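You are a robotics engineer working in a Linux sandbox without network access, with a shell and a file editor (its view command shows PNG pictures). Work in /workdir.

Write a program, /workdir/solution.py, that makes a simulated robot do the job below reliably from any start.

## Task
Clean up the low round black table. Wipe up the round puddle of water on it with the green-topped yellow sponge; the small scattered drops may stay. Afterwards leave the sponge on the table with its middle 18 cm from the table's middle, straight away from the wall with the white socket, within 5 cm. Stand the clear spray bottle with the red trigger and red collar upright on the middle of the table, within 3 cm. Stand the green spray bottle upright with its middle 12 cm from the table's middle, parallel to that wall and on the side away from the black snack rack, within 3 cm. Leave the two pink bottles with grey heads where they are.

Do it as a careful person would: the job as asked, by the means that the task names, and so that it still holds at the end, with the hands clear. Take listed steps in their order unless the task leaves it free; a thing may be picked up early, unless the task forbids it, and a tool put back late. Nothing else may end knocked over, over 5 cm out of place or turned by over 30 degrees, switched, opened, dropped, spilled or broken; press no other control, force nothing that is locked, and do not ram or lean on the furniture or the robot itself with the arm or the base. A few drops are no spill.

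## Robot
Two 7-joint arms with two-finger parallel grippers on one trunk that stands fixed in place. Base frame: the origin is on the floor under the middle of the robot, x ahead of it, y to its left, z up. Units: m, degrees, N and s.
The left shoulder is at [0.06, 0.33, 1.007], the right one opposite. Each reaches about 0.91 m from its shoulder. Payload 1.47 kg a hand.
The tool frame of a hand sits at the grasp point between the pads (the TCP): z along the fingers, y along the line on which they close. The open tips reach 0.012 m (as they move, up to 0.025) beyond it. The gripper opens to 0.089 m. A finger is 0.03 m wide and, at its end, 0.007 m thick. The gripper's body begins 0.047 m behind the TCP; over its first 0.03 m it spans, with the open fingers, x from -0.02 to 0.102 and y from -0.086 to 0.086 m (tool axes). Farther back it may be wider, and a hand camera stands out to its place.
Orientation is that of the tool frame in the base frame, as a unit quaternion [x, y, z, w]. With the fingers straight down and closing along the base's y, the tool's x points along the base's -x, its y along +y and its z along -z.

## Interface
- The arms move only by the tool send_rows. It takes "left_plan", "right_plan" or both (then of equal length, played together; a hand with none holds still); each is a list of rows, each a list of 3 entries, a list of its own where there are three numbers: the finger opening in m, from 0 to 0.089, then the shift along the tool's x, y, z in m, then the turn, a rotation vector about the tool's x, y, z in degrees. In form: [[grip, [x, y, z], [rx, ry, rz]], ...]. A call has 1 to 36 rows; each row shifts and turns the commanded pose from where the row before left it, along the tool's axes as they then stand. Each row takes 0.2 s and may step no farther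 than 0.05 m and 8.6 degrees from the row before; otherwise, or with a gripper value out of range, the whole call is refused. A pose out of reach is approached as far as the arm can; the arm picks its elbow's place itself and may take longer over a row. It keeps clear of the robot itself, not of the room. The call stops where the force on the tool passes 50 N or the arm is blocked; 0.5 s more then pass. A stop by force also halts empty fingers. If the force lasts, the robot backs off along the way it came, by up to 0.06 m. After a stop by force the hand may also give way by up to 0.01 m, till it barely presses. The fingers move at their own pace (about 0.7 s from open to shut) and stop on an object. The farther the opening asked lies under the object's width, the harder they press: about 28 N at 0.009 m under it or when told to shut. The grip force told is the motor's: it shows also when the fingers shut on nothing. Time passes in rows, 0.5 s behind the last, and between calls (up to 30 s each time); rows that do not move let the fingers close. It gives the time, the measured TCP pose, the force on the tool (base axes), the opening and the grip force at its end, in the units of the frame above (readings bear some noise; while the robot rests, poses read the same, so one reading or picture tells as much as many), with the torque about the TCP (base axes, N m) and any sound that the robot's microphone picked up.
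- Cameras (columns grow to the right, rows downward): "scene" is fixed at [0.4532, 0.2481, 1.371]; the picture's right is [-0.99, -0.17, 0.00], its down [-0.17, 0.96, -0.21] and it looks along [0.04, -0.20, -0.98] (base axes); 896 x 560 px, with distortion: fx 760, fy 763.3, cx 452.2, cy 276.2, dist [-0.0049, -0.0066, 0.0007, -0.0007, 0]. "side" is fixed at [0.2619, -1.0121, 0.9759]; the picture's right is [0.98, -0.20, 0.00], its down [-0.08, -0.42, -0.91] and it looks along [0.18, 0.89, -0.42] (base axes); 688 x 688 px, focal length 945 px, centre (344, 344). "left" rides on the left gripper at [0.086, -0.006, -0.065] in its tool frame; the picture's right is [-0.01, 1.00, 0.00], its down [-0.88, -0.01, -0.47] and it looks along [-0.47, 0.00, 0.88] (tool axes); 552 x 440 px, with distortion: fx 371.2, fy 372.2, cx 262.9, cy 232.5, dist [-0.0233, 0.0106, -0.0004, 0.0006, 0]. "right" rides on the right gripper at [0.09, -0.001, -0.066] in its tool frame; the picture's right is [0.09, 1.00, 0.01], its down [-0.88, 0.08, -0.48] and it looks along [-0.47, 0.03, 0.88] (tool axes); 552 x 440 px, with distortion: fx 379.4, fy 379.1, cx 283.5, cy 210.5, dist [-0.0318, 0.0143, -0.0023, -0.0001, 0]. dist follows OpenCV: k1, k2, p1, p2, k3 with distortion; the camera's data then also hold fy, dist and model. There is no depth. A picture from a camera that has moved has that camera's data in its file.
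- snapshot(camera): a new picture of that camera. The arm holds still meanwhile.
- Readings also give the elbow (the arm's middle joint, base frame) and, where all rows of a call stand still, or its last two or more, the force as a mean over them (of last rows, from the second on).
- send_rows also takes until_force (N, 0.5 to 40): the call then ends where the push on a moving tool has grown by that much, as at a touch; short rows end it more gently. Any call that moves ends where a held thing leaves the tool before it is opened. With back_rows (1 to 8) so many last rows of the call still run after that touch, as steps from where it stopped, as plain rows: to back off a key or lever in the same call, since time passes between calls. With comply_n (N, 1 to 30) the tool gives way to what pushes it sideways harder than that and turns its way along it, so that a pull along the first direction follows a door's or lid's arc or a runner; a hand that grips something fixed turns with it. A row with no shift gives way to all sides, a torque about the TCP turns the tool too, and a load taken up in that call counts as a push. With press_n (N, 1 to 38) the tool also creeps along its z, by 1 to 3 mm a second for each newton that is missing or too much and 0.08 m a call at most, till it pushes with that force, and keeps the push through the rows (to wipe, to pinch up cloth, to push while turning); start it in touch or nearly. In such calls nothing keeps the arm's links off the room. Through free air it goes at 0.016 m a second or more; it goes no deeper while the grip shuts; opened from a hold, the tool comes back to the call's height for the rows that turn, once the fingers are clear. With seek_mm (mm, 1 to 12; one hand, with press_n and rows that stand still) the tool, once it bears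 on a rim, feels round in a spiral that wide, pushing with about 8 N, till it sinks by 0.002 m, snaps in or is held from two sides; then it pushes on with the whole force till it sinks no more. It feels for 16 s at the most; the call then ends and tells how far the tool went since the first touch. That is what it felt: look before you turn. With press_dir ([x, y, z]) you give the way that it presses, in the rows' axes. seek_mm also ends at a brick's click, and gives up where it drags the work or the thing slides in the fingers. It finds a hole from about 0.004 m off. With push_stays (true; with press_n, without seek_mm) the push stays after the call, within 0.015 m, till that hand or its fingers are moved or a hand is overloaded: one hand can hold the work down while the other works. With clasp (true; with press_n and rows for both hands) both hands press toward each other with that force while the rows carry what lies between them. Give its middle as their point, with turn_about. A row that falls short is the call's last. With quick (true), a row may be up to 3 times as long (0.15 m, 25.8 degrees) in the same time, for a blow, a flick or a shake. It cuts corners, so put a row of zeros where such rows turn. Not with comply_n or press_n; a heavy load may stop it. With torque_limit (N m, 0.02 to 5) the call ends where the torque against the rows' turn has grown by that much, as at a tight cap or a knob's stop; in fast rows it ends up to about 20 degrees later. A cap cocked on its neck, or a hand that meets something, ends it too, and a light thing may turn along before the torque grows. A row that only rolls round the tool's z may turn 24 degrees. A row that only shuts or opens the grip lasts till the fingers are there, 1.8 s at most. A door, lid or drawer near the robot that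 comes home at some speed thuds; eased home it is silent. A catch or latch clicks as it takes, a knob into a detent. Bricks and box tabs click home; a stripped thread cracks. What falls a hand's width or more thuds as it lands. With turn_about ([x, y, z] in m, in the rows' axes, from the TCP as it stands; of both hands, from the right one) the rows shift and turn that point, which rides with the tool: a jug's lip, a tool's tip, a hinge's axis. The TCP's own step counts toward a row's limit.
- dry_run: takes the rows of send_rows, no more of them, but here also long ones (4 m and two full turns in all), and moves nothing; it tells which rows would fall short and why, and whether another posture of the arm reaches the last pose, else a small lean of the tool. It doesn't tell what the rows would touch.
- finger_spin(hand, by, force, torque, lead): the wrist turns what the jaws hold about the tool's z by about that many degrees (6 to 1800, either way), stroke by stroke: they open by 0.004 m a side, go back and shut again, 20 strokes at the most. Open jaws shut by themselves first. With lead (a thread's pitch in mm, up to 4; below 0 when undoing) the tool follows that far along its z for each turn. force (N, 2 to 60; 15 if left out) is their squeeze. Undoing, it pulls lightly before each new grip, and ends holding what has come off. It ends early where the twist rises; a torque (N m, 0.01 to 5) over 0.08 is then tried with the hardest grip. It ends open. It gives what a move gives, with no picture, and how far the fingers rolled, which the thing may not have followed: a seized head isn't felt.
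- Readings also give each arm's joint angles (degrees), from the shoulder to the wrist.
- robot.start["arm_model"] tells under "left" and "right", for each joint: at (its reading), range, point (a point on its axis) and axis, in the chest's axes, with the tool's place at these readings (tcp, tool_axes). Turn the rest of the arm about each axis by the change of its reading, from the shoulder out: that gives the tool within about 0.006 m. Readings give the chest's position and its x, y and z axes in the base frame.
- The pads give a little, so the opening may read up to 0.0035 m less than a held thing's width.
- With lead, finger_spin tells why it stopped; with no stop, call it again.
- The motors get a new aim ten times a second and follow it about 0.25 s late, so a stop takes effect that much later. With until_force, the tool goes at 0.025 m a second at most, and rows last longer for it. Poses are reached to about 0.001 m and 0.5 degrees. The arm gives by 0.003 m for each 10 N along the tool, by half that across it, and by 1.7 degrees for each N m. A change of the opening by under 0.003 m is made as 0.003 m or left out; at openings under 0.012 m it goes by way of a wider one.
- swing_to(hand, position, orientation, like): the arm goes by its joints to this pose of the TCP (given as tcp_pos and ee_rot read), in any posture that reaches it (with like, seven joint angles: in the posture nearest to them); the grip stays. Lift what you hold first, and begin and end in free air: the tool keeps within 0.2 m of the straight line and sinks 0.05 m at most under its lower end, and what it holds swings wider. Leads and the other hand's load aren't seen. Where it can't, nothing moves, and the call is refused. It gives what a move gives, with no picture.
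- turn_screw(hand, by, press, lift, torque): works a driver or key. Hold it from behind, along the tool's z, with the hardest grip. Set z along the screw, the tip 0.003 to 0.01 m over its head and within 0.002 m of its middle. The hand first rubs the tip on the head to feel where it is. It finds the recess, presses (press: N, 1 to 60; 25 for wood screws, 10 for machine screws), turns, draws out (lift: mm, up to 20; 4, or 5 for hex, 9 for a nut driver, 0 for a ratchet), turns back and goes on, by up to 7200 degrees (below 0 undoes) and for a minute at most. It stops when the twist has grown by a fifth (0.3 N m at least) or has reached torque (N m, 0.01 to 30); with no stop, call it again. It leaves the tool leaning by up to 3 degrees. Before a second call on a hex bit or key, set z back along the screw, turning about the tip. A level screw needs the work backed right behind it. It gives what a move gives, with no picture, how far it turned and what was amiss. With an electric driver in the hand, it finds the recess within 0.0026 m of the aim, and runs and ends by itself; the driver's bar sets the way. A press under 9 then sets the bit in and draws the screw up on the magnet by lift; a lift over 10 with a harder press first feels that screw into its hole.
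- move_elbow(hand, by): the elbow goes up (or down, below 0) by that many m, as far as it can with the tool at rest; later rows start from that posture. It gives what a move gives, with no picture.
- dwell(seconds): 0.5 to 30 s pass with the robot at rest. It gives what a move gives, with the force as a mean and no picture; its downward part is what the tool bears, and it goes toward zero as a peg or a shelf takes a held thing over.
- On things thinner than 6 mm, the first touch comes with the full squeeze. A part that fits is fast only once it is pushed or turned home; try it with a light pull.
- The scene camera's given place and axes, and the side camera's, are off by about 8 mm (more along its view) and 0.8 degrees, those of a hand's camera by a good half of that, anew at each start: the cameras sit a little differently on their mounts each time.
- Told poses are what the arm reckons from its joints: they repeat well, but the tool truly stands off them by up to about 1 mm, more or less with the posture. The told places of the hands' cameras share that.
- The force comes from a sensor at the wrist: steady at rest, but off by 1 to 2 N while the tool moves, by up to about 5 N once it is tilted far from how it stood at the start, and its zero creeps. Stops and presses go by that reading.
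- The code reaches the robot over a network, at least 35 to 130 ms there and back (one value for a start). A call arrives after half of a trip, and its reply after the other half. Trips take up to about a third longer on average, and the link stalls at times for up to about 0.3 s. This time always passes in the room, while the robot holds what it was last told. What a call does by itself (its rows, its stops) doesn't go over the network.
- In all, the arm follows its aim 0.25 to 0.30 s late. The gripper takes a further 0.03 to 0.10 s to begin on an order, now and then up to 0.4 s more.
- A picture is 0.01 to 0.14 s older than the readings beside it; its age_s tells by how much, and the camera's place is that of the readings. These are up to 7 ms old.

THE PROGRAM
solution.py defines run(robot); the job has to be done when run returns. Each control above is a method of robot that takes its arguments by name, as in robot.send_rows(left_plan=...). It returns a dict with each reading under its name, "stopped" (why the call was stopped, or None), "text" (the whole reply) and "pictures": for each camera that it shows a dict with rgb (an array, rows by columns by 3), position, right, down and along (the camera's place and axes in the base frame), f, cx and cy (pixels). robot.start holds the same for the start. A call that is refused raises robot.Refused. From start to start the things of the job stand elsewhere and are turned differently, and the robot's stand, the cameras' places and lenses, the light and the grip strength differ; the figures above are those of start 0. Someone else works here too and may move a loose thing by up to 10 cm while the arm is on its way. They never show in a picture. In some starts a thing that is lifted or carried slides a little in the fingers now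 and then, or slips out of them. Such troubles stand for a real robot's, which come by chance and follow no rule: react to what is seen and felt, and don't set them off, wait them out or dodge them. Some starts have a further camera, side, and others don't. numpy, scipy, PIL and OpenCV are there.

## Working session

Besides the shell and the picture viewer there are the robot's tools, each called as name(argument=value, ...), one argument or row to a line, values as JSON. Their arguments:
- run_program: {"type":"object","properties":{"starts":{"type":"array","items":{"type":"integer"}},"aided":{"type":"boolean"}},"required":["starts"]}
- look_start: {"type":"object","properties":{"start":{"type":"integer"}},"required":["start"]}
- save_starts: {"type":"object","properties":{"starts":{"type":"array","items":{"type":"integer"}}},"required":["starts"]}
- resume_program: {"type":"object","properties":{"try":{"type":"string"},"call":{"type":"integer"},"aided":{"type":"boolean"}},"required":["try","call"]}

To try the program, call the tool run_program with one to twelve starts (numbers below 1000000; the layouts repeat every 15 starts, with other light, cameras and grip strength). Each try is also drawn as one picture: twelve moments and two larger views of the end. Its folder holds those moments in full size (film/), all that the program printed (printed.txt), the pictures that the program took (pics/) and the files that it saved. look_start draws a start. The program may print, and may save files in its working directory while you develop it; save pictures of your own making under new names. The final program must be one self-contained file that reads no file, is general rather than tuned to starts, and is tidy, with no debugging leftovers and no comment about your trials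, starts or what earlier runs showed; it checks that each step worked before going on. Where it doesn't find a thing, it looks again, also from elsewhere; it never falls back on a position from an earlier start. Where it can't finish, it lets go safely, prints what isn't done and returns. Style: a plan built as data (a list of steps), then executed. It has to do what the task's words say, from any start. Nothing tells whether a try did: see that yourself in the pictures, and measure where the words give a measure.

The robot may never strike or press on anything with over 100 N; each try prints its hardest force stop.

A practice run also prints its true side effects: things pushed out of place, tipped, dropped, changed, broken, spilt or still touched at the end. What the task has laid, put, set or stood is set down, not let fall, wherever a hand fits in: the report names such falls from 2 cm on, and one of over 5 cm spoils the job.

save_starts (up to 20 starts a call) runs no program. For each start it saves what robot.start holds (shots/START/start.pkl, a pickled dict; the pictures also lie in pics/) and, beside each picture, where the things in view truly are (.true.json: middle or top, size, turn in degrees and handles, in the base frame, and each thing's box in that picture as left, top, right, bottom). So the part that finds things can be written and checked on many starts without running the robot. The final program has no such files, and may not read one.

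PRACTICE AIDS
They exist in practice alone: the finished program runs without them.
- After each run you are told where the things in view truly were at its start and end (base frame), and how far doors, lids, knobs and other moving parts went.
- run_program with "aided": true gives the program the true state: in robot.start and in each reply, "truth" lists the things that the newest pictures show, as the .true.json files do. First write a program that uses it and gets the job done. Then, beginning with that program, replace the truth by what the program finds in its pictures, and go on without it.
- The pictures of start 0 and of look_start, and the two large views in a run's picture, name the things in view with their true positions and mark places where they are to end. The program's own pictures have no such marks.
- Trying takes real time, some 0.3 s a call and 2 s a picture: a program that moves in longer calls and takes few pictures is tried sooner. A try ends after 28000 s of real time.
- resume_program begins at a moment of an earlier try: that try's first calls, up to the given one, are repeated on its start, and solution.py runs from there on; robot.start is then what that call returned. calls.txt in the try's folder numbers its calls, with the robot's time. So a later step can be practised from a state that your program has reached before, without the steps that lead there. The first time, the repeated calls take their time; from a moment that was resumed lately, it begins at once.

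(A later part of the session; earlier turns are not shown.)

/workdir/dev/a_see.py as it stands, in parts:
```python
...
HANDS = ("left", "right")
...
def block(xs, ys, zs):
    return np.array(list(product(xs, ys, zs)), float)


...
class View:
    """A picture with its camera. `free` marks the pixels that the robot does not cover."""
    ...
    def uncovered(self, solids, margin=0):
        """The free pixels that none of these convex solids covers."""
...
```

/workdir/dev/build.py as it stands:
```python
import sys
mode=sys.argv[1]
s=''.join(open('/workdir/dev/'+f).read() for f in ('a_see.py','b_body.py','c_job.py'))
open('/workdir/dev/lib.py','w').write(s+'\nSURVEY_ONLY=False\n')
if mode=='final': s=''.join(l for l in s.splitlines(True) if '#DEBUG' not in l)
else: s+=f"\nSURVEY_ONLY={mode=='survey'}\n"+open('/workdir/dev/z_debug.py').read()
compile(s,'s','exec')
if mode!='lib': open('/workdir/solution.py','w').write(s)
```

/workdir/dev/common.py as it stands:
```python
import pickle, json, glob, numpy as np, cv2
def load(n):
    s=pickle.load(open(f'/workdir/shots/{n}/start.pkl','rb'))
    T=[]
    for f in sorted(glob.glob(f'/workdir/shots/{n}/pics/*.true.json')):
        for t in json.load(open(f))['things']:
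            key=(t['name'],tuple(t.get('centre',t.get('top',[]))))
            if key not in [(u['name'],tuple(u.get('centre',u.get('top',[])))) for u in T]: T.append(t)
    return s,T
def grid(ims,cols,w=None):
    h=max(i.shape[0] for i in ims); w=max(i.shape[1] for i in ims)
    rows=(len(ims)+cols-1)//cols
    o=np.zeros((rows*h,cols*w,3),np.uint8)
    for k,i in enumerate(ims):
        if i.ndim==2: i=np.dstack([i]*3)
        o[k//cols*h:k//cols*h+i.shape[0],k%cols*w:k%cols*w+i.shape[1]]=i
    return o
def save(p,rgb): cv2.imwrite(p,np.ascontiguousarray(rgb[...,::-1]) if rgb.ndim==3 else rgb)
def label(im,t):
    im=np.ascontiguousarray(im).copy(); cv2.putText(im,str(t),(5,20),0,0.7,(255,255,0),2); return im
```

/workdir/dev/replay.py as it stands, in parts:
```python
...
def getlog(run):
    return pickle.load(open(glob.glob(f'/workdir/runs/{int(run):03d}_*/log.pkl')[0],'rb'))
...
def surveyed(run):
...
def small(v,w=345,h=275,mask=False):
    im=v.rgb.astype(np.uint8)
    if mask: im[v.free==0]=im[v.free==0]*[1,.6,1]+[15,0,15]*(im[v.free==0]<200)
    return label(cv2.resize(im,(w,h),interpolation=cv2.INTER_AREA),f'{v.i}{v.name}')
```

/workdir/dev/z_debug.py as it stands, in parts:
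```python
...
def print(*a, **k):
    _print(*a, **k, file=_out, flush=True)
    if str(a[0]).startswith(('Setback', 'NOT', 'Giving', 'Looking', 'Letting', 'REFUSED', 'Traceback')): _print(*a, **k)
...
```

```bash
cd /workdir/dev && sed -n 1,330p c_job.py
```

```text
# ---------------------------------------------------------------------- knowing what stands where

TRAVEL_HEIGHT = 0.30  # of an empty hand above the table, well over the bottles


class Workplace:
    """What is known of the table and the room, and the looks and free moves that it rests on."""

    def __init__(self, robot):
        self.robot = robot
        readings = dict(robot.start)
        self.arms = [Arm(robot, hand, readings) for hand in HANDS]
        self.mounts, self.whites = {}, {}
        self.table = self.wall = self.rack_side = self.puddle = None
        self.known = {kind: [] for kind in KINDS}

    def things(self, but=None):
        return [thing for kind in KINDS if kind is not but for thing in self.known[kind]]

    def other(self, arm):
        return self.arms[1 - self.arms.index(arm)]

    def way_over(self, arm, pose):
        """The path of an empty hand: straight up, then across to above the pose."""
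        z = self.table.middle[2] + TRAVEL_HEIGHT
        return [at_height(p, max(z, p[2])) for p in (arm.pose, pose)]

    def off_wall(self, pose):
        return self.wall is None or self.wall.gap(pose[:3]) > 0.15

    def park(self, arm):
        """Take an empty hand off to its side, out of the other's way and the camera's view."""
        if arm.parked:
            return
        options = []
        for swing, reach, turn in product(range(30, 91, 10), (0.3, 0.35), range(-90, 91, 30)):
            x, y, _ = arm.shoulder + reach * heading(arm.side * swing)
            pose = np.array([x, y, self.table.middle[2] + 0.34, arm.yaw + turn, 0])
            if self.off_wall(pose):
                crowding = max(0, self.table.radius + 0.2 - apart(pose, self.table.middle))
                cost = 10 * crowding + swing / 100 + abs(turn) / 200 + arm.strain(pose) - 6 * reach
                options.append((cost, self.way_over(arm, pose)))
        for _, path in sorted(options, key=COST)[:25]:
            if arm.can_follow(path):
                arm.move(path)
                break
        else:
            arm.move(self.way_over(arm, arm.pose))
        arm.parked = True

    def view(self, camera, picture=None):
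        view = View(camera, picture or self.robot.snapshot(camera=camera)["pictures"][camera])
        view.remount(self.mounts.get(camera, np.zeros(6)))
        view.free = view.uncovered([PLATFORM, *(s for arm in self.arms for s in arm.solids(camera))], 2)
        if self.mounts:
            self.colour(view)
        return view

    def colour(self, view):
        """Name a view's colours; the drops on the table serve as white."""
        white = find_drops(view, self.table)[1]
        if white is not None:
            self.whites[view.name] = white
        view.name_colours(self.whites.get(view.name, np.percentile(view.grey, 97)), self.table)

    def look_at(self, arm, target, facing, lean=0, height=0.36):
        """A hand's picture of a spot on the table, taken about toward `facing`, as a list."""
        back = (height + 0.06) * np.tan(np.radians(28 + 0.8 * lean)) - 0.09
        options = []
        for turn, nearer in product(range(-240, 241, 15), (0, 0.06, 0.12, 0.18)):
            place = target + height * UP - back * heading(arm.yaw + turn)
            place += nearer * heading(bearing(arm.shoulder - place))
            pose = np.r_[place, arm.yaw + turn, lean]
            if self.off_wall(pose) and apart(pose, self.table.middle) < self.table.radius + 0.1:
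                cost = abs(wrap(pose[3] - facing)) / 30 + abs(turn) / 300 + 6 * nearer
                options.append((cost + arm.strain(pose), self.way_over(arm, pose)))
        for cost, path in sorted(options, key=COST)[:25]:
            if cost < np.inf and arm.can_follow(path):
                arm.go(path)
                return [self.view(arm.hand)]
        return []

    def survey(self):
        """Find the table, the wall with the socket, the rack, the things and the puddle."""
        views = [self.view(name, picture) for name, picture in self.robot.start["pictures"].items()
                 if name in ("scene", *HANDS)]
        for arm in self.arms:
            arm.go([at_height(arm.pose, max(arm.pose[2], arm.shoulder[2] - 0.28))])
        views += [self.view(hand) for hand in HANDS]
        self.table = find_table(views) or find_table(views + [self.view("scene")])
        if self.table is None:
            raise Setback("the table is not in sight")
        self.wall = next(iter(find_walls(views, self.table)), None)
        for arm in self.arms:
            self.park(arm)
        views = [view for view in views if view.name in HANDS]
        for veer in (0, 50, -50):
            scene = self.view("scene")
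            for arm in self.arms:
                self.wall = next(iter(find_walls([scene, *views], self.table)), None)
                outward = bearing(self.table.middle - arm.shoulder)
                facing = (self.wall.facing if self.wall else outward) + veer
                target = self.table.middle + 0.1 * (heading(facing) + heading(facing + 90 * arm.side))
                views += self.look_at(arm, target, facing, lean=22)
                views += self.look_at(arm, self.table.middle, outward + 90 * arm.side + veer)
                self.park(arm)
            try:
                return self.interpret(views)
            except Setback as setback:
                print(f"Looking again: {setback}.")
        raise Setback("the survey stays incomplete")

    def interpret(self, hand_views):
        scene = self.view("scene")
        views = [scene, *hand_views]
        z, self.mounts = calibrate(views, self.table)
        for view in views:
            view.remount(self.mounts.get(view.name, np.zeros(6)))
        self.table = measure_rim(views, Table(np.r_[self.table.middle[:2], z]))
        self.colour(scene)
        self.update([scene])
        for kind in KINDS:
            self.seek(kind)
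        walls = [wall for wall in find_walls(views, self.table)
                 if shows_socket(views, self.table, wall, self.things())]
        if not walls:
            raise Setback("the wall with the socket is not in sight")
        self.wall = walls[0]
        self.rack_side = find_rack_side(views, self.table, self.wall)
        if self.rack_side is None:
            raise Setback("the snack rack is not in sight")
        self.puddle = find_puddle(views, self.table, self.things())
        if self.puddle is None:
            raise Setback("the puddle is not in sight")

    def update(self, views, but=None):
        for kind in KINDS:
            if views and kind is not but:
                self.known[kind] = find_things(views, self.table, kind, self.known[kind])

    def overview(self):
        """Look at the whole table with both hands out of the way."""
        for arm in self.arms:
            self.park(arm)
        self.update([self.view("scene")])

    def seek(self, kind):
        """While a thing of this kind is missing, look over the table's parts with the hands."""
        for arm, direction in product(self.arms, (30, 90, 150)):
            if len(self.known[kind]) == kind.count:
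                return
            self.park(self.other(arm))
            target = self.table.middle + 0.2 * heading(arm.side * direction)
            self.update(self.look_at(arm, target, bearing(target - arm.shoulder), height=0.42))

    def locate(self, kind):
        if not self.known[kind]:
            self.overview()
            self.seek(kind)
        if not self.known[kind]:
            raise Setback(f"the {kind.name} is not to be seen standing on the table")
        return self.known[kind][0]


# ------------------------------------------------------------------------------ handling things

CARRY_HEIGHT = 0.018  # of a carried thing's foot above the table
IN_PLACE = (np.zeros(3),)
IN_FINGERS = np.diag([0.005, 0.003, 0.005, 4, 0, 4])[[0, 1, 2, 3, 5]]  # nudges to a held thing


@dataclass(frozen=True, eq=False)
class Grip:
    """How an arm holds a thing: the TCP in the thing's axes, and the tool's turn against it."""
    arm: Arm
    thing: Thing
    offset: np.ndarray
    twist: float
    lean: float

    @classmethod
    def of(cls, arm, pose, thing):
        offset = (pose[:3] - thing.foot) @ turned(thing.yaw, thing.pitch)
        twist = thing.yaw - pose[3]
        return cls(arm, thing, offset, twist, pose[4] + thing.pitch * np.cos(np.radians(twist)))

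    def pose(self, foot, yaw):
        """The tool's pose that stands the thing upright on this spot."""
        return np.r_[foot + turned(yaw + self.twist) @ self.offset, yaw, self.lean]

    def carried(self, pose):
        """The thing as it hangs in the tool at this pose."""
        yaw = pose[3] + self.twist
        pitch = (self.lean - pose[4]) * np.cos(np.radians(self.twist))
        return replace(self.thing, foot=pose[:3] - turned(yaw, pitch) @ self.offset, yaw=yaw, pitch=pitch)


class Handler:
    """Picks things up from above, carries them just over the table and sets them down.

    A destination is a list of (spot, cost) choices; `strokes` are level shifts about the spot,
    along and across the hand's heading, that have to be possible there.
    """

    def __init__(self, place):
        self.place = place
        self.grip = None
        self.reserved = {}  # by kind: the spot where it is to end

    def clearance(self, grip, poses, others, opening):
        """The least gap between the hand or its load and the other things or the wall."""
        gap = min(0.05, *(self.place.wall.gap(pose[:3]) - 0.11 for pose in poses))
        boxes = hand_boxes(opening)[:, :, None]
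        for pose, other in product(poses, others):
            if apart(pose, other.foot) < 0.28:
                points = other.placed(other.kind.surface)
                local = (points - pose[:3]) @ tool_axes(pose)
                outside = np.maximum(np.maximum(boxes[:, 0] - local, local - boxes[:, 1]), 0)
                load = grip.carried(pose)
                local = (points - load.foot) @ turned(load.yaw, load.pitch)
                gap = min(gap, np.linalg.norm(outside, axis=2).min(),
                          load.kind.nearest.query(local, distance_upper_bound=0.05)[0].min() - 0.002)
        return gap

    def awkwardness(self, grip, poses):
        """A cost for working at these poses; infinite where it cannot be done."""
        strain = max(grip.arm.strain(pose) for pose in poses)
        if strain == np.inf:
            return strain
        kind = grip.thing.kind
        gap = self.clearance(grip, poses, self.place.things(but=kind), kind.opening)
        return strain + 80 * max(0, 0.035 - gap) if gap > 0.006 else np.inf

    def grasps(self, thing):
        """The ways to take hold of a thing, as (cost, grip, pose)."""
        kind, options = thing.kind, []
        for arm, lean, shift, half_turns in product(self.place.arms, kind.leans, kind.shifts, (-1, 0, 1)):
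            yaw = arm.yaw + wrap(thing.yaw - arm.yaw, 180) + 180 * half_turns
            pose = np.r_[thing.placed(np.array([shift, 0, kind.grip_height])), yaw, lean]
            grip = Grip.of(arm, pose, thing)
            cost = (abs(lean) / 25 + 40 * abs(shift) + abs(yaw - arm.yaw) / 400
                    + apart(pose, arm.pose) + self.awkwardness(grip, [pose]))
            if cost < np.inf:
                options.append((cost, grip, pose))
        return options

    def endings(self, grip, start, spots, strokes):
        """The ways to bring a held thing to one of the spots, as (cost, poses there)."""
        kind, options = grip.thing.kind, []
        to_come = [replace(thing, foot=self.reserved[thing.kind])
                   for thing in self.place.things(but=kind) if thing.kind in self.reserved]
        for (spot, cost), turn in product(spots, (0, 20, -20, 45, -45, 70, -70, 100, -100)):
            yaw = start[3] + turn
            poses = [grip.pose(spot + turned(yaw) @ stroke, yaw) for stroke in strokes]
            cost += abs(turn) / 200 + self.awkwardness(grip, poses)
            if cost < np.inf:
                options.append((cost - 25 * self.clearance(grip, poses[:1], to_come, 0), poses))
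        return options

    def route(self, grip, start, end):
        """A clear path at carrying height from above one pose to above another, or None."""
        table, kind = self.place.table, grip.thing.kind
        others = self.place.things(but=kind)
        end = raised(end, CARRY_HEIGHT)
        start = at_height(start, end[2])
        needed = min(0.025, self.clearance(grip, [start, end], others, kind.grip_width) - 0.003)
        vias = level_grid(table.middle, table.radius, 0.05).reshape(-1, 3)
        vias = vias[apart(vias, table.middle) < table.radius - 0.07]
        vias = vias[np.argsort(apart(vias, start) + apart(vias, end))[:30]]
        paths = [[start, end]] + [[start, np.r_[via[:2], pose[2:]], end]
                                  for via in vias for pose in (start, end)]
        for path in paths:
            if all(self.clearance(grip, [pose], others, kind.grip_width) >= needed
                   for pose in subdivide(path, 0.015, 8)):
                return path
        return None

    def choose_grasp(self, thing, spots, strokes):
        """The easiest (arm, pose) from which the thing can be brought to a spot, or None."""
        options = [(cost + more, grip, pose, poses) for cost, grip, pose in self.grasps(thing)
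                   for more, poses in self.endings(grip, pose, spots, strokes)]
        failures = dict.fromkeys((grip for _, grip, _, _ in options), 0)
        for _, grip, pose, poses in sorted(options, key=COST):
            if failures[grip] >= 4:
                continue
            descent = [raised(pose, z) for z in np.arange(0, 0.2, 0.02)]
            gap = self.clearance(replace(grip, offset=grip.offset + UP), descent,
                                 self.place.things(but=thing.kind), thing.kind.opening)
            route = gap > 0.006 and self.route(grip, pose, poses[0])
            if route and grip.arm.can_follow([*self.place.way_over(grip.arm, pose), pose, *route, *poses]):
                print('grasp', grip.arm.hand, pose.round(3), '->', poses[0].round(3), 'cost', round(_, 2), 'fails', sum(failures.values())) #DEBUG
                return grip.arm, pose
            failures[grip] += 1
        return None

    def pick(self, kind, spots, strokes=IN_PLACE):
        """Take hold of a thing so that it can reach a spot; False if no hand can do that."""
        place = self.place
        for _ in range(5):
            thing = place.locate(kind)
            choice = self.choose_grasp(thing, spots, strokes)
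            if choice is None:
                return False
            arm, pose = choice
            place.park(place.other(arm))
            arm.opening = kind.opening
            arm.move(place.way_over(arm, pose))
            if self.close_in(Grip.of(arm, pose, thing)):
                return True
            arm.move(place.way_over(arm, arm.pose)[:1], step=0.02)
        raise Setback(f"the {kind.name} does not stay where it was seen")

    def close_in(self, grip):
        """Go down on the thing, looking on the way, and grip it; False if it has been moved."""
        place, arm, thing = self.place, grip.arm, grip.thing
        kind = thing.kind
        for height, pace in ((0.06, {"step": 0.025}), (0.0, {"step": 0.005, "until_force": 6})):
            place.update([place.view("scene"), place.view(arm.hand)])
            seen = next(iter(place.known[kind]), None)
            if seen is None or apart(seen.foot, thing.foot) > 0.012:
                return False
            yaw = arm.yaw + wrap(seen.yaw - arm.yaw, 180)
            pose = grip.pose(seen.foot, yaw)
            if abs(yaw - arm.yaw) > 12 or self.awkwardness(grip, [pose]) == np.inf:
                return False
            arm.move([at_height(pose, arm.pose[2]), raised(pose, height)], **pace)
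        _, last = fit([place.view(arm.hand)], seen, STANDING[:3])
        print('last look', (last.foot - seen.foot).round(4), round(last.yaw - seen.yaw, 1)) #DEBUG
```

```bash
cd /workdir/dev && sed -n 330,600p c_job.py; ls /workdir/runs
```

```text
        print('last look', (last.foot - seen.foot).round(4), round(last.yaw - seen.yaw, 1)) #DEBUG
        if apart(last.foot, seen.foot) > 0.012:
            return False
        arm.set_opening(kind.grip_width + 0.012)
        arm.set_opening(kind.squeeze * seen.scale)
        self.grip = Grip.of(arm, arm.pose, replace(seen, yaw=seen.yaw + wrap(arm.yaw - seen.yaw, 180)))
        self.feel_grip()
        self.lift()
        return True

    def feel_grip(self):
        arm, kind = self.grip.arm, self.grip.thing.kind
        if abs(arm.read("gripper_width") / kind.grip_width - 1) > 0.4 or arm.read("grip_force") < 2.5:
            raise Setback(f"the {kind.name} is not between the fingers")

    def check_grip(self):
        """Feel and see that the thing is held, and note how it sits in the fingers now."""
        self.feel_grip()
        arm, expected = self.grip.arm, self.grip.carried(self.grip.arm.pose)
        views = [self.place.view(arm.hand)]
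        _, seen = fit(views, expected, IN_FINGERS)
        print('held', ((seen.foot - expected.foot) @ turned(expected.yaw)).round(4), round(seen.yaw - expected.yaw, 1), round(seen.pitch - expected.pitch, 1), round(_, 2), round(fit(views, expected, sizes=())[0], 2)) #DEBUG
        if not confirmed(views, seen):
            print('not confirmed', seen.conf) #DEBUG

    def lift(self):
        arm = self.grip.arm
        arm.move([raised(arm.pose, CARRY_HEIGHT)], step=0.006)
        self.check_grip()

    def carry(self, spots, strokes=IN_PLACE):
        """Bring the held thing over the best of the spots; gives the poses there, or None."""
        grip, arm = self.grip, self.grip.arm
        self.place.update([self.place.view("scene")], but=grip.thing.kind)
        for _, poses in sorted(self.endings(grip, arm.pose, spots, strokes), key=COST)[:15]:
            route = self.route(grip, arm.pose, poses[0])
            if route and arm.can_follow(route + poses):
                arm.move(route, step=0.015, turn=5)
                self.check_grip()
                return poses
        return None

    def touch_down(self):
        """Lower the held thing till the table bears it."""
        arm = self.grip.arm
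        hanging = arm.read("force")[2]
        lowest = self.place.table.middle[2] + self.grip.offset[2] - 0.008
        for _ in range(4):
            arm.go([at_height(arm.pose, lowest)], step=0.002, until_force=2.5)
            if arm.read("force")[2] - hanging > 1.2:
                return
            self.feel_grip()
        raise Setback(f"the table is not felt under the {self.grip.thing.kind.name}")

    def let_go(self):
        """Open the fingers and draw the hand straight up."""
        grip, self.grip = self.grip, None
        arm, thing = grip.arm, grip.carried(grip.arm.pose)
        foot = np.r_[thing.foot[:2], self.place.table.middle[2]]
        self.place.known[thing.kind] = [replace(thing, foot=foot, pitch=0.0)]
        arm.set_opening(thing.kind.grip_width + 0.008)
        arm.set_opening(thing.kind.opening)
        arm.move([raised(arm.pose, 0.05)], step=0.0125)
        arm.move(self.place.way_over(arm, arm.pose)[:1])
        self.place.update([self.place.view("scene"), self.place.view(arm.hand)])

    def put_down(self):
        """Set down whatever is held, where it is."""
        if self.grip:
            try:
                self.feel_grip()
                self.touch_down()
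            except Setback as setback:
                print(f"Letting go: {setback}.")
            self.let_go()

    def bring(self, kind, spots):
        """Set a thing down on one of the spots; False if there is no way to."""
        if self.grip and self.grip.thing.kind is not kind:
            self.put_down()
        if (self.grip or self.pick(kind, spots)) and self.carry(spots):
            self.put_down()
            return True
        return False

    def free_spots(self, kind, cost_of):
        """The cheapest few spots on the table with room about them."""
        table = self.place.table
        spots = level_grid(table.middle, table.radius, 0.03).reshape(-1, 3)
        spots = spots[apart(spots, table.middle) < table.radius - 0.08]
        for other in self.place.things(but=kind):
            spots = spots[apart(spots, other.foot) > 0.12]
        return sorted(((spot, cost_of(spot)) for spot in spots), key=itemgetter(1))[:6]

    def hand_over(self, kind, goal):
        """Set a thing down on its way to a goal, where both hands reach it."""
        def cost_of(spot):
            return 10 * max(apart(spot, arm.shoulder) for arm in self.place.arms) + 8 * apart(spot, goal)
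        return self.bring(kind, self.free_spots(kind, cost_of))

    def make_room(self, kind, goal):
        """Shift a thing of the job that crowds this one or its goal; False if none does."""
        needed = np.array([goal, self.place.locate(kind).foot])
        crowding = [(apart(needed, thing.foot).min(), thing) for thing in self.place.things(but=kind)
                    if apart(thing.foot, self.reserved.get(thing.kind, thing.foot)) > 0.03]
        gap, thing = min(crowding, key=COST, default=(np.inf, None))
        if gap > 0.15:
            return False

        def cost_of(spot):
            return 5 * apart(spot, thing.foot) + 30 * max(0, 0.2 - apart(needed, spot).min())
        return self.bring(thing.kind, self.free_spots(thing.kind, cost_of))

    def open_way(self, kind, goal):
        """Change what keeps a thing from being brought to its goal."""
        self.put_down()
        if not (self.make_room(kind, goal) or self.hand_over(kind, goal)):
            raise Setback(f"no hand can take the {kind.name} there")


# -------------------------------------------------------------------------------------- the plan

@dataclass
class Wipe:
    """Wipe up the puddle; the tool stays in the hand for the next step."""
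    title: str
    tool: Kind
    press: float = 5.0  # N
    dry: bool = False

    def holds(self, place):
        return self.dry

    def perform(self, place, handler):
        wet = place.puddle.area
        for _ in range(4):
            middle, radius = place.puddle.circle(wet)
            spots, strokes = [(middle, 0)], self.strokes(radius)
            poses = (handler.grip or handler.pick(self.tool, spots, strokes)) and handler.carry(spots, strokes)
            if not poses:
                handler.open_way(self.tool, middle)
                continue
            self.rub(handler, poses)
            wet = self.inspect(place, handler)
            print('wet', wet.sum(), 'of', place.puddle.area.sum()) #DEBUG
            self.dry = wet.sum() < 0.015 * place.puddle.area.sum()
            if self.dry:
                return

    @staticmethod
    def strokes(radius):
        """Three overlapping lanes, the middle one first, that carry the sponge past every edge."""
        along, across = max(0.03, radius - 0.01), max(0.012, radius - 0.016)
        return [np.array([along * x, across * y, 0])
                for x, y in ((1, 0), (-1, 0), (-0.7, 1), (0.7, 1), (0.7, -1), (-0.7, -1), (0, 0))]

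    def rub(self, handler, poses):
        arm = handler.grip.arm
        handler.touch_down()
        stopped = arm.go([at_height(pose, arm.pose[2]) for pose in poses[1:]], step=0.013,
                         press_n=self.press, press_dir=(-UP @ arm.axes).tolist())
        if stopped:
            raise Setback(f"the wiping was cut short: {stopped}")
        handler.lift()

    def inspect(self, place, handler):
        """Take the tool aside and see what water is left."""
        arm, table = handler.grip.arm, place.table
        middle, _ = place.puddle.circle(place.puddle.area)
        sight = np.linspace(middle, place.robot.start["pictures"]["scene"]["position"], 40)
        spots = []
        for spot in middle + 0.17 * heading(np.arange(0, 360, 20)):
            wrist = spot + (WRIST_HEIGHT + self.tool.grip_height) * UP
            limb = np.vstack([np.linspace(spot, wrist, 8), np.linspace(wrist, arm.read("elbow"), 12)])
            if apart(spot, table.middle) < table.radius - 0.05:
                spots.append((spot, -25 * cKDTree(sight).query(limb)[0].min()))
        views = []
        for attempt in range(3):
            handler.carry(spots)
            spots = [(spot, cost) for spot, cost in spots if apart(spot, arm.pose) > 0.1]
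            views.append(place.view("scene"))
            if attempt:
                helper = place.other(arm)
                views += place.look_at(helper, middle, bearing(middle - helper.shoulder), lean=10)
                place.park(helper)
            for view in views[-1 - bool(attempt):]:
                view.free = view.uncovered(solids_of([handler.grip.carried(arm.pose)]))
            wet = water_left(views, table, place.things(but=self.tool), place.puddle)
            if wet is not None:
                return wet
        raise Setback("the wiped spot cannot be seen")


@dataclass
class Put:
    """Stand a thing at so far from the table's middle, away from the wall and from the rack."""
    title: str
    kind: Kind
    within: float
    from_wall: float = 0.0
    from_rack: float = 0.0

    def goal(self, place):
        facing = place.wall.facing
        return (place.table.middle - self.from_wall * heading(facing)
                - self.from_rack * heading(facing + 90 * place.rack_side))

    def holds(self, place):
        return any(apart(thing.foot, self.goal(place)) < 0.65 * self.within
                   for thing in place.known[self.kind])

    def perform(self, place, handler):
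        goal = self.goal(place)
        spots = [(goal, 0)] + [(goal + 0.35 * self.within * heading(bearing(arm.shoulder - goal)), 1)
                               for arm in place.arms]
        if not handler.bring(self.kind, spots):
            handler.open_way(self.kind, goal)


def build_plan():
    return [
        Wipe("wipe up the puddle with the sponge", SPONGE),
        Put("leave the sponge 18 cm from the middle, away from the wall", SPONGE, 0.05, from_wall=0.18),
        Put("stand the clear spray bottle on the middle", CLEAR_BOTTLE, 0.03),
        Put("stand the green spray bottle 12 cm from the middle, away from the rack",
            GREEN_BOTTLE, 0.03, from_rack=0.12),
    ]


def execute(plan, place, handler):
    """Do each step till it holds; then check all with the hands clear, and mend what has changed."""
    handler.reserved = {step.kind: step.goal(place) for step in plan if isinstance(step, Put)}
    for _ in range(3):
        for step in plan:
            for _ in range(5):
                if step.holds(place) and not handler.grip:
                    break
                try:
                    step.perform(place, handler)
                except (Setback, place.robot.Refused) as setback:
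                    print(f"Setback in '{step.title}': {setback}.")
                    handler.put_down()
                if step.holds(place):
                    break
        handler.put_down()
        place.overview()
        if all(step.holds(place) for step in plan):
            return


def run(robot):
    place = Workplace(robot)
    handler = Handler(place)
    plan = open_steps = build_plan()
    globals()['PLACE'] = place #DEBUG
    try:
        place.survey()
        if SURVEY_ONLY: return #DEBUG
        execute(plan, place, handler)
    except (Setback, robot.Refused) as setback:
        print(f"Giving up: {setback}.")
        handler.put_down()
    if place.puddle:
        open_steps = [step for step in plan if not step.holds(place)]
    for step in plan:
        print(f"{'NOT done' if step in open_steps else 'Done'}: {step.title}.")
002_start0
003_start0
005_start1
```

```bash
cd /workdir/dev && cat t6.py; cat > t7.py <<'E'
from replay import *
P,V,S=surveyed(5)
ims=[small(v,552,440,mask=True) for v in S[1:] ]
save('/tmp/a.png',grid(ims[2:8],3))
E
python3 build.py lib && python3 t7.py; ls /workdir/runs/003_start0 /workdir/runs/003_start0/pics | head -60
```

```text
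from replay import *
P,V,S=surveyed(5)
ims=[small(v,mask=True) for v in [S[0]]+S[3:]]
g=level_grid(P.table.middle,P.table.radius,PUDDLE_STEP)
tone,seen=next(bare_top(S,P.table,P.things(),g))
even=cv2.GaussianBlur(cv2.morphologyEx(tone, cv2.MORPH_OPEN, disc(13)), (0, 0), 1.5)
ims.append(cv2.resize((np.clip((even-2.8)*150,0,255)*seen).astype(np.uint8),(275,275)))
save('a.png',grid(ims,4))
/workdir/runs/003_start0:
calls.txt
film
film.png
log.pkl
pics
printed.txt
solution.py

/workdir/runs/003_start0/pics:
000_left.json
000_left.png
000_right.json
000_right.png
000_scene.json
000_scene.png
000_side.json
000_side.png
007_right.json
007_right.png
009_right.json
009_right.png
015_right.json
015_right.png
016_side.json
016_side.png
024_side.json
024_side.png
026_side.json
026_side.png
027_right.json
027_right.png
030_side.json
030_side.png
031_right.json
031_right.png
035_side.json
035_side.png
040_right.json
040_right.png
044_right.json
044_right.png
048_right.json
048_right.png
049_side.json
049_side.png
052_right.json
052_right.png
056_side.json
056_side.png
062_right.json
062_right.png
067_left.json
067_left.png
071_left.json
071_left.png
072_side.json
072_side.png
076_left.json
076_left.png
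```

View /tmp/a.png

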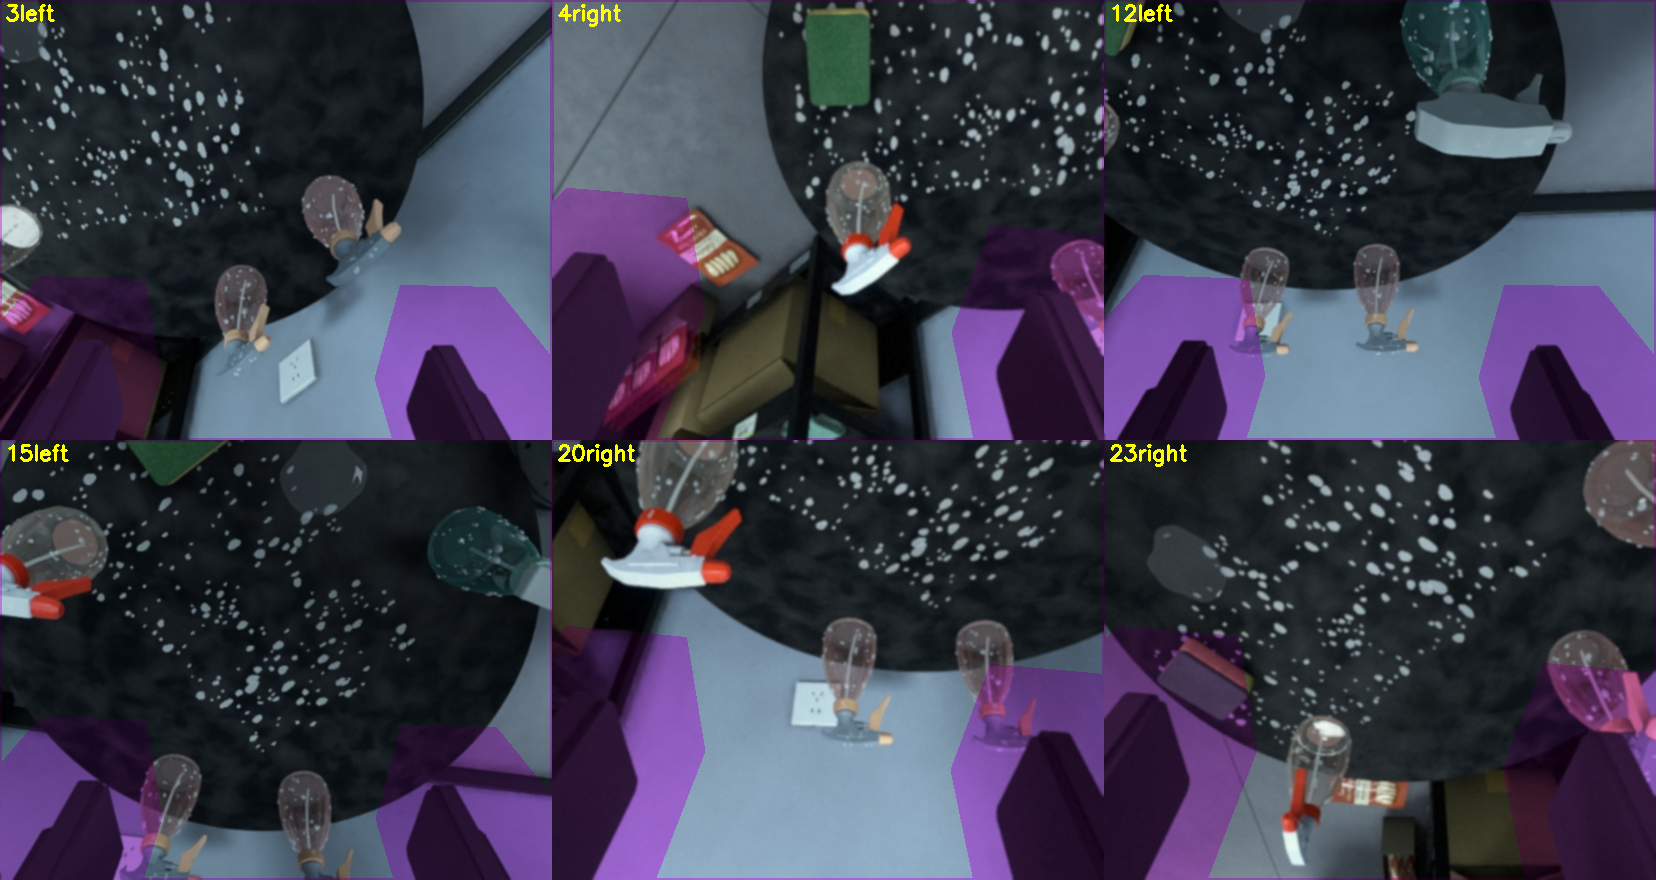

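```bash
cd /workdir/dev && cat > t8.py <<'E'
from replay import *
log=getlog(3)
print(type(log),len(log), [type(x) for x in log[:2]], [ (x[0] if isinstance(x[0],str) else list(x[0])[:3]) for x in log[:10]] if isinstance(log[0],tuple) else list(log[0]))
E
python3 t8.py; cat /workdir/runs/003_start0/pics/015_right.json; sed -n 1,80p /workdir/runs/003_start0/calls.txt | cut -c1-150
```

```text
<class 'list'> 24 [<class 'dict'>, <class 'dict'>] ['stopped', 'text', 'taken', 'truth', 'pictures']
{"position": [0.4141, -0.1509, 0.3971], "right": [-0.6691, 0.7432, -0.0051], "down": [0.6518, 0.5902, 0.4764], "along": [0.3571, 0.3154, -0.8792], "f": 379.4, "cx": 283.5, "cy": 210.5, "fy": 379.1, "dist": [-0.0318, 0.0143, -0.0023, -0.0001, 0], "model": "radial", "age_s": 0.03}1 0.8 s send_rows
2 1.7 s send_rows
3 4.8 s send_rows
4 6.5 s send_rows
5 8.9 s send_rows
6 9.0 s snapshot
7 10.7 s send_rows
8 10.8 s snapshot
9 13.3 s send_rows
10 14.8 s send_rows
11 16.2 s send_rows
12 17.5 s send_rows
13 17.6 s snapshot
14 17.8 s snapshot
15 19.3 s send_rows
16 20.6 s send_rows
17 21.8 s send_rows
18 24.3 s send_rows
19 25.6 s send_rows
20 25.7 s snapshot
21 27.6 s send_rows
22 27.8 s snapshot
23 27.9 s snapshot
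24 32.4 s send_rows
25 32.6 s snapshot
26 32.7 s snapshot
27 33.8 s send_rows
28 35.6 s send_rows
29 36.9 s send_rows
30 37.0 s snapshot
31 39.4 s send_rows
32 41.0 s send_rows
33 43.1 s send_rows
34 43.2 s snapshot
35 46.0 s send_rows
36 48.0 s send_rows
37 48.1 s snapshot
38 49.8 s send_rows
39 51.5 s send_rows
40 51.6 s snapshot
41 51.8 s snapshot
42 53.3 s send_rows
43 54.6 s send_rows
44 54.7 s snapshot
45 56.6 s send_rows
46 57.9 s send_rows
47 58.0 s snapshot
48 60.7 s send_rows
49 62.0 s send_rows
50 63.8 s send_rows
51 65.1 s send_rows
52 65.3 s snapshot
53 68.3 s send_rows
54 71.2 s send_rows
55 73.2 s send_rows
56 73.5 s snapshot
57 75.2 s send_rows
58 76.6 s send_rows
59 76.8 s snapshot
60 76.9 s snapshot
61 78.4 s send_rows
62 79.7 s send_rows
63 79.8 s snapshot
64 83.3 s send_rows
65 84.5 s send_rows
66 84.7 s snapshot
67 87.5 s send_rows
68 88.8 s send_rows
69 90.7 s send_rows
70 92.1 s send_rows
71 92.2 s snapshot
72 92.4 s snapshot
```

```bash
cd /workdir/dev && cat > t8.py <<'E'
from replay import *
log=getlog(3)
ims=[]
for r in log:
    for c,p in r.get('pictures',{}).items():
        if c in HANDS: print(c,[k for k in r][:12], r.get(c+'_gripper_width'))
E
python3 t8.py | head -5; sed -n 1,200p /workdir/runs/003_start0/printed.txt | cut -c1-200 | head -70
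```

```text
right ['stopped', 'text', 'taken', 'truth', 'pictures'] None
right ['stopped', 'text', 'taken', 'truth', 'pictures'] None
right ['stopped', 'text', 'taken', 'truth', 'pictures'] None
right ['stopped', 'text', 'taken', 'truth', 'pictures'] None
right ['stopped', 'text', 'taken', 'truth', 'pictures'] None
move left 0.8 [0.4385, 0.2855, 0.6201] None F [0.0, 0.0, 0.2] M [0.01, 0.0, 0.0] w 0.0888 0.1 [-17.9, 40.5, 14.3, 135.4, -61.7, 10.5, -125.6] ["left joints allow a turn about the tool's z of: [60.0, -
move right 1.7 [0.5807, -0.1042, 0.6194] None F [-0.2, 0.4, 0.1] M [-0.06, -0.04, 0.0] w 0.0888 0.1 [3.0, 57.5, 21.4, 97.4, -35.4, 31.9, -134.1] ["right joints allow a turn about the tool's z of: [360
move left 4.8 [0.2804, 0.5799, 0.6597] None F [-0.4, -0.4, 0.3] M [0.06, -0.05, 0.0] w 0.0888 0.0 [-70.7, 27.9, 11.2, 148.8, -54.5, 6.5, -156.6] ["left joints allow a turn about the tool's z of: [30.0
move right 6.5 [0.4876, -0.0947, 0.6008] None F [-0.4, -0.1, 0.1] M [0.02, -0.05, -0.01] w 0.0888 0.2 [2.1, 53.4, 22.5, 113.7, -51.5, 23.2, -151.8] ["right joints allow a turn about the tool's z of: [
move right 8.9 [0.4868, -0.0948, 0.4002] None F [-0.2, -0.3, 0.2] M [0.05, -0.03, 0.01] w 0.0888 0.0 [11.3, 88.0, 12.7, 83.4, -56.9, 15.3, -149.7] ["right joints allow a turn about the tool's z of: [3
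    [('sponge', [0.487, -0.095, 0.316], None, 0.332), ('green spray bottle', [0.31, 0.171, 0.371], 0, None), ('clear spray bottle', [0.629, -0.07, 0.369], 0, None)]
move right 10.7 [0.4862, -0.0952, 0.331] None F [-0.8, 0.4, 0.1] M [-0.04, -0.11, 0.0] w 0.0888 0.1 [11.4, 103.3, 15.0, 65.9, -54.2, 17.7, -156.0] ["right joints allow a turn about the tool's z of: [3
    [('sponge', [0.487, -0.095, 0.316], None, 0.332), ('green spray bottle', [0.31, 0.171, 0.371], 0, None), ('clear spray bottle', [0.629, -0.07, 0.369], 0, None)]
grip 0.064 right 13.3 [0.4864, -0.0952, 0.3302] None F [-0.4, 0.2, 1.4] M [-0.06, -0.02, 0.01] w 0.0645 1.1 [11.5, 103.5, 15.0, 65.7, -54.2, 17.7, -156.0] ["right joints allow a turn about the tool's 
grip 0.058 right 14.8 [0.4863, -0.0949, 0.331] None F [0.4, 0.1, 2.5] M [-0.04, -0.01, 0.0] w 0.0588 3.9 [11.5, 103.3, 14.9, 66.0, -54.2, 17.5, -155.8] ["right joints allow a turn about the tool's z o
grip 0.054 right 16.2 [0.4865, -0.0948, 0.3311] None F [0.1, 0.2, 3.6] M [-0.06, 0.0, 0.0] w 0.0556 5.0 [11.5, 103.3, 14.9, 66.0, -54.2, 17.5, -155.8] ["right joints allow a turn about the tool's z of
grip 0.050 right 17.5 [0.4867, -0.0946, 0.3313] None F [-0.1, -0.1, 4.3] M [-0.04, 0.02, -0.01] w 0.0521 7.1 [11.5, 103.2, 14.9, 66.0, -54.2, 17.5, -155.8] ["right joints allow a turn about the tool's
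clock: 17.5
left_tcp_pos: [0.2814, 0.5791, 0.66]
left_ee_rot: [-0.257, 0.966, 0.001, -0.001]
left_force: [-0.1, -0.2, 0.2]
left_mean force: [-0.02, -0.18, 0.3]
left_moment: [0.03, -0.01, 0.01]
left_gripper_width: 0.0888
left_grip_force: 0.0
left_joint angles: [-70.6, 27.9, 11.3, 148.8, -54.4, 6.6, -156.5]
left_elbow: [0.13, 0.4989, 1.242]
right_tcp_pos: [0.4867, -0.0946, 0.3313]
right_ee_rot: [-0.316, 0.949, 0.004, 0.0]
right_force: [-0.1, -0.1, 4.3]
right_mean force: [-0.13, -0.05, 4.21]
right_moment: [-0.04, 0.02, -0.01]
right_gripper_width: 0.0521
right_grip_force: 7.1
right_joint angles: [11.5, 103.2, 14.9, 66.0, -54.2, 17.5, -155.8]
right_elbow: [0.3249, -0.2621, 0.8912]
right joints allow a turn about the tool's z of: [360.0, -20.0]
chest position: [-0.0002, -0.0001, 1.0072]
chest axes: [[1.0, 0.0, 0.0001], [0.0, 1.0, 0.0], [-0.0001, 0.0, 1.0]]
    [('sponge', [0.488, -0.094, 0.316], None, 0.332), ('green spray bottle', [0.31, 0.171, 0.371], 0, None), ('clear spray bottle', [0.629, -0.07, 0.369], 0, None)]
    [('sponge', [0.488, -0.094, 0.316], None, 0.332), ('green spray bottle', [0.31, 0.171, 0.371], 0, None), ('clear spray bottle', [0.629, -0.07, 0.369], 0, None)]
move right 19.3 [0.4858, -0.0954, 0.359] None F [-0.2, 0.3, 0.0] M [-0.02, -0.04, 0.0] w 0.0517 5.5 [11.6, 96.6, 13.4, 73.9, -55.7, 16.4, -152.1] ["right joints allow a turn about the tool's z of: [36
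move right 20.6 [0.433, 0.014, 0.3593] None F [0.0, -0.4, -0.1] M [0.05, 0.01, 0.0] w 0.0517 4.9 [27.1, 98.3, 14.1, 68.8, -49.1, 19.0, -127.5] ["right joints allow a turn about the tool's z of: [360.0
grip 0.050 right 21.8 [0.4325, 0.0148, 0.3595] None F [-0.1, 0.0, 0.1] M [0.0, -0.02, 0.0] w 0.0517 5.5 [27.0, 98.2, 14.1, 69.0, -49.2, 18.8, -127.6] ["right joints allow a turn about the tool's z of:
move right 24.3 [0.4339, 0.0162, 0.3332] stopped in row 9 (right hand): the force on the tool changed by as much as was asked; the commanded pose now lies on the row's line, as far along as the tool g
grip 0.050 right 25.6 [0.4337, 0.0159, 0.3332] None F [0.5, 0.9, 2.0] M [-0.05, 0.0, 0.0] w 0.0521 6.3 [27.5, 105.0, 15.6, 60.2, -47.9, 20.6, -130.9] ["right joints allow a turn about the tool's z of:
    [('sponge', [0.436, 0.016, 0.316], None, 0.332), ('green spray bottle', [0.31, 0.171, 0.371], 0, None), ('clear spray bottle', [0.629, -0.07, 0.369], 0, None)]
wipe right 27.6 [0.3538, 0.015, 0.3314] None F [1.6, 0.2, 4.2] M [0.0, -0.04, 0.01] w 0.0521 6.1 [36.5, 99.2, 7.0, 75.1, -52.4, 8.9, -112.8] ["right joints allow a turn about the tool's z of: [350.0, 
    [('sponge', [0.356, 0.015, 0.316], None, 0.332), ('green spray bottle', [0.31, 0.171, 0.371], 0, None), ('clear spray bottle', [0.629, -0.07, 0.369], 0, None)]
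    [('sponge', [0.356, 0.015, 0.316], None, 0.332), ('green spray bottle', [0.31, 0.171, 0.371], 0, None), ('clear spray bottle', [0.629, -0.07, 0.369], 0, None)]
wipe right 32.4 [0.3541, -0.0152, 0.3309] None F [1.9, 0.5, 4.7] M [-0.03, -0.08, 0.0] w 0.0521 6.3 [35.7, 97.8, 3.6, 79.5, -53.9, 4.5, -110.9] ["right joints allow a turn about the tool's z of: [360.
    [('sponge', [0.357, -0.015, 0.316], None, 0.332), ('green spray bottle', [0.31, 0.171, 0.371], 0, None), ('clear spray bottle', [0.629, -0.07, 0.369], 0, None)]
    [('sponge', [0.357, -0.015, 0.316], None, 0.332), ('green spray bottle', [0.31, 0.171, 0.371], 0, None), ('clear spray bottle', [0.629, -0.07, 0.369], 0, None)]
move right 33.8 [0.3518, -0.0157, 0.3583] None F [-0.2, 0.2, 0.2] M [-0.02, -0.05, 0.0] w 0.0517 5.2 [36.9, 91.8, 2.1, 86.6, -55.1, 2.7, -108.1] ["right joints allow a turn about the tool's z of: [360
move right 35.6 [0.487, -0.0947, 0.3601] None F [0.1, 0.0, 0.2] M [-0.01, 0.03, 0.0] w 0.0517 5.5 [12.4, 96.2, 12.7, 74.2, -53.5, 15.8, -136.6] ["right joints allow a turn about the tool's z of: [360.
grip 0.050 right 36.9 [0.4873, -0.095, 0.3596] None F [-0.3, 0.1, 0.2] M [-0.01, -0.04, 0.0] w 0.0517 5.3 [12.4, 96.3, 12.7, 74.0, -53.4, 15.9, -136.7] ["right joints allow a turn about the tool's z o
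    [('sponge', [0.489, -0.095, 0.341], None, 0.358), ('green spray bottle', [0.31, 0.171, 0.371], 0, None), ('clear spray bottle', [0.629, -0.07, 0.369], 0, None)]
move right 39.4 [0.4878, -0.0942, 0.3345] stopped in row 8 (right hand): the force on the tool changed by as much as was asked; the commanded pose now lies on the row's line, as far along as the tool 
grip 0.089 right 41.0 [0.4873, -0.0946, 0.3342] None F [-0.2, -0.1, 0.2] M [0.01, -0.03, 0.0] w 0.0888 0.0 [12.6, 102.3, 13.7, 66.8, -52.4, 17.1, -139.3] ["right joints allow a turn about the tool's z
move right 43.1 [0.4866, -0.0941, 0.6003] None F [0.3, 0.0, 0.6] M [0.01, 0.06, -0.01] w 0.0888 0.0 [2.8, 53.2, 22.0, 113.8, -51.9, 23.0, -134.0] ["right joints allow a turn about the tool's z of: [36
    [('sponge', [0.489, -0.094, 0.316], None, 0.332), ('green spray bottle', [0.31, 0.171, 0.371], 0, None), ('clear spray bottle', [0.629, -0.07, 0.369], 0, None)]
move right 46.0 [0.6282, -0.0699, 0.5987] None F [-0.5, 0.2, 0.0] M [-0.03, -0.05, -0.01] w 0.0888 0.2 [11.7, 67.4, 16.4, 78.3, -24.8, 37.9, -89.0] ["right joints allow a turn about the tool's z of: [
move right 48.0 [0.6297, -0.07, 0.4805] None F [0.0, 0.3, 0.3] M [-0.04, 0.01, 0.0] w 0.0888 0.2 [15.0, 88.8, 14.6, 57.8, -24.9, 36.3, -91.3] ["right joints allow a turn about the tool's z of: [300.0,
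    [('sponge', [0.489, -0.094, 0.316], None, 0.332), ('green spray bottle', [0.31, 0.171, 0.371], 0, None), ('clear spray bottle', [0.629, -0.07, 0.369], 0, None)]
grip 0.040 right 49.8 [0.6296, -0.0701, 0.4802] None F [0.1, 0.2, 0.4] M [-0.02, 0.02, -0.01] w 0.0397 0.0 [15.0, 88.8, 14.5, 57.8, -25.0, 36.2, -91.2] ["right joints allow a turn about the tool's z o
grip 0.000 right 51.5 [0.6296, -0.07, 0.4801] None F [0.1, 0.2, 0.3] M [-0.02, -0.01, 0.0] w 0.0185 28.0 [15.0, 88.8, 14.5, 57.9, -25.0, 36.1, -91.2] ["right joints allow a turn about the tool's z of:
    [('sponge', [0.489, -0.094, 0.316], None, 0.332), ('green spray bottle', [0.31, 0.171, 0.371], 0, None), ('clear spray bottle', [0.629, -0.07, 0.369], 0, None)]
    [('sponge', [0.489, -0.094, 0.316], None, 0.332), ('green spray bottle', [0.31, 0.171, 0.371], 0, None), ('clear spray bottle', [0.629, -0.07, 0.369], 0, None)]
move right 53.3 [0.6292, -0.0698, 0.505] None F [0.1, -0.1, -0.7] M [0.0, 0.03, -0.01] w 0.0185 28.2 [14.7, 83.4, 14.1, 63.8, -25.4, 35.7, -89.3] ["right joints allow a turn about the tool's z of: [30
grip 0.000 right 54.6 [0.629, -0.0698, 0.5051] None F [0.0, 0.2, -0.3] M [-0.02, 0.01, 0.0] w 0.0185 28.0 [14.7, 83.4, 14.2, 63.9, -25.4, 35.6, -89.3] ["right joints allow a turn about the tool's z of
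    [('sponge', [0.489, -0.094, 0.316], None, 0.332), ('green spray bottle', [0.31, 0.171, 0.371], 0, None), ('clear spray bottle', [0.628, -0.071, 0.394], 1, None)]
move right 56.6 [0.5488, -0.0013, 0.5053] None F [-0.1, -0.2, -0.8] M [0.01, -0.01, 0.01] w 0.0185 28.1 [22.6, 77.0, 12.6, 78.1, -27.1, 27.8, -77.1] ["right joints allow a turn about the tool's z of: 
grip 0.000 right 57.9 [0.5484, -0.0006, 0.5055] None F [0.0, 0.0, -0.9] M [0.0, 0.0, 0.01] w 0.0185 28.2 [22.6, 77.1, 12.6, 78.0, -27.1, 27.8, -77.2] ["right joints allow a turn about the tool's z of:
    [('sponge', [0.489, -0.094, 0.316], None, 0.332), ('green spray bottle', [0.31, 0.171, 0.371], 0, None), ('clear spray bottle', [0.548, 0.0, 0.395], 0, None)]
move right 60.7 [0.5491, 0.0, 0.4801] stopped in row 10 (right hand): the force on the tool changed by as much as was asked; the commanded pose now lies on the row's line, as far along as the tool got
```

```bash
cd /workdir/dev && cat > t8.py <<'E'
from replay import *
ims=[]
def finger_solids(opening):
    half, tip = opening / 2, 0.027 - 1.65 * opening ** 2
    return [np.vstack([block((-w, w), side * (half + np.array([-0.001, thick])), (z,)) for w, thick, z in ((0.011, 0.009, tip), (0.017, 0.014, tip - 0.02), (0.017, 0.03, -0.047))]) for side in (1, -1)]
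for f,o in (('009',.0888),('015',.052),('048',.0185),('031',.052),('044',.0888),('052',.0185)):
    p=json.load(open(f'/workdir/runs/003_start0/pics/{f}_right.json')); p['rgb']=cv2.imread(f'/workdir/runs/003_start0/pics/{f}_right.png')[...,::-1]
    s=load(0)[0]; p0=s['pictures']['right']; R=Rotation.from_quat(s['right_ee_rot']).as_matrix()
    p['position']=(np.array(p0['position'])-s['right_tcp_pos'])@R
    for k in('right','down','along'): p[k]=np.array(p0[k])@R
    v=View('right',p); v.i=f; v.free=v.uncovered(finger_solids(o),2); ims.append(small(v,552,440,mask=True))
save('/tmp/a.png',grid(ims,3))
E
python3 t8.py
```

```text
(no output)
```

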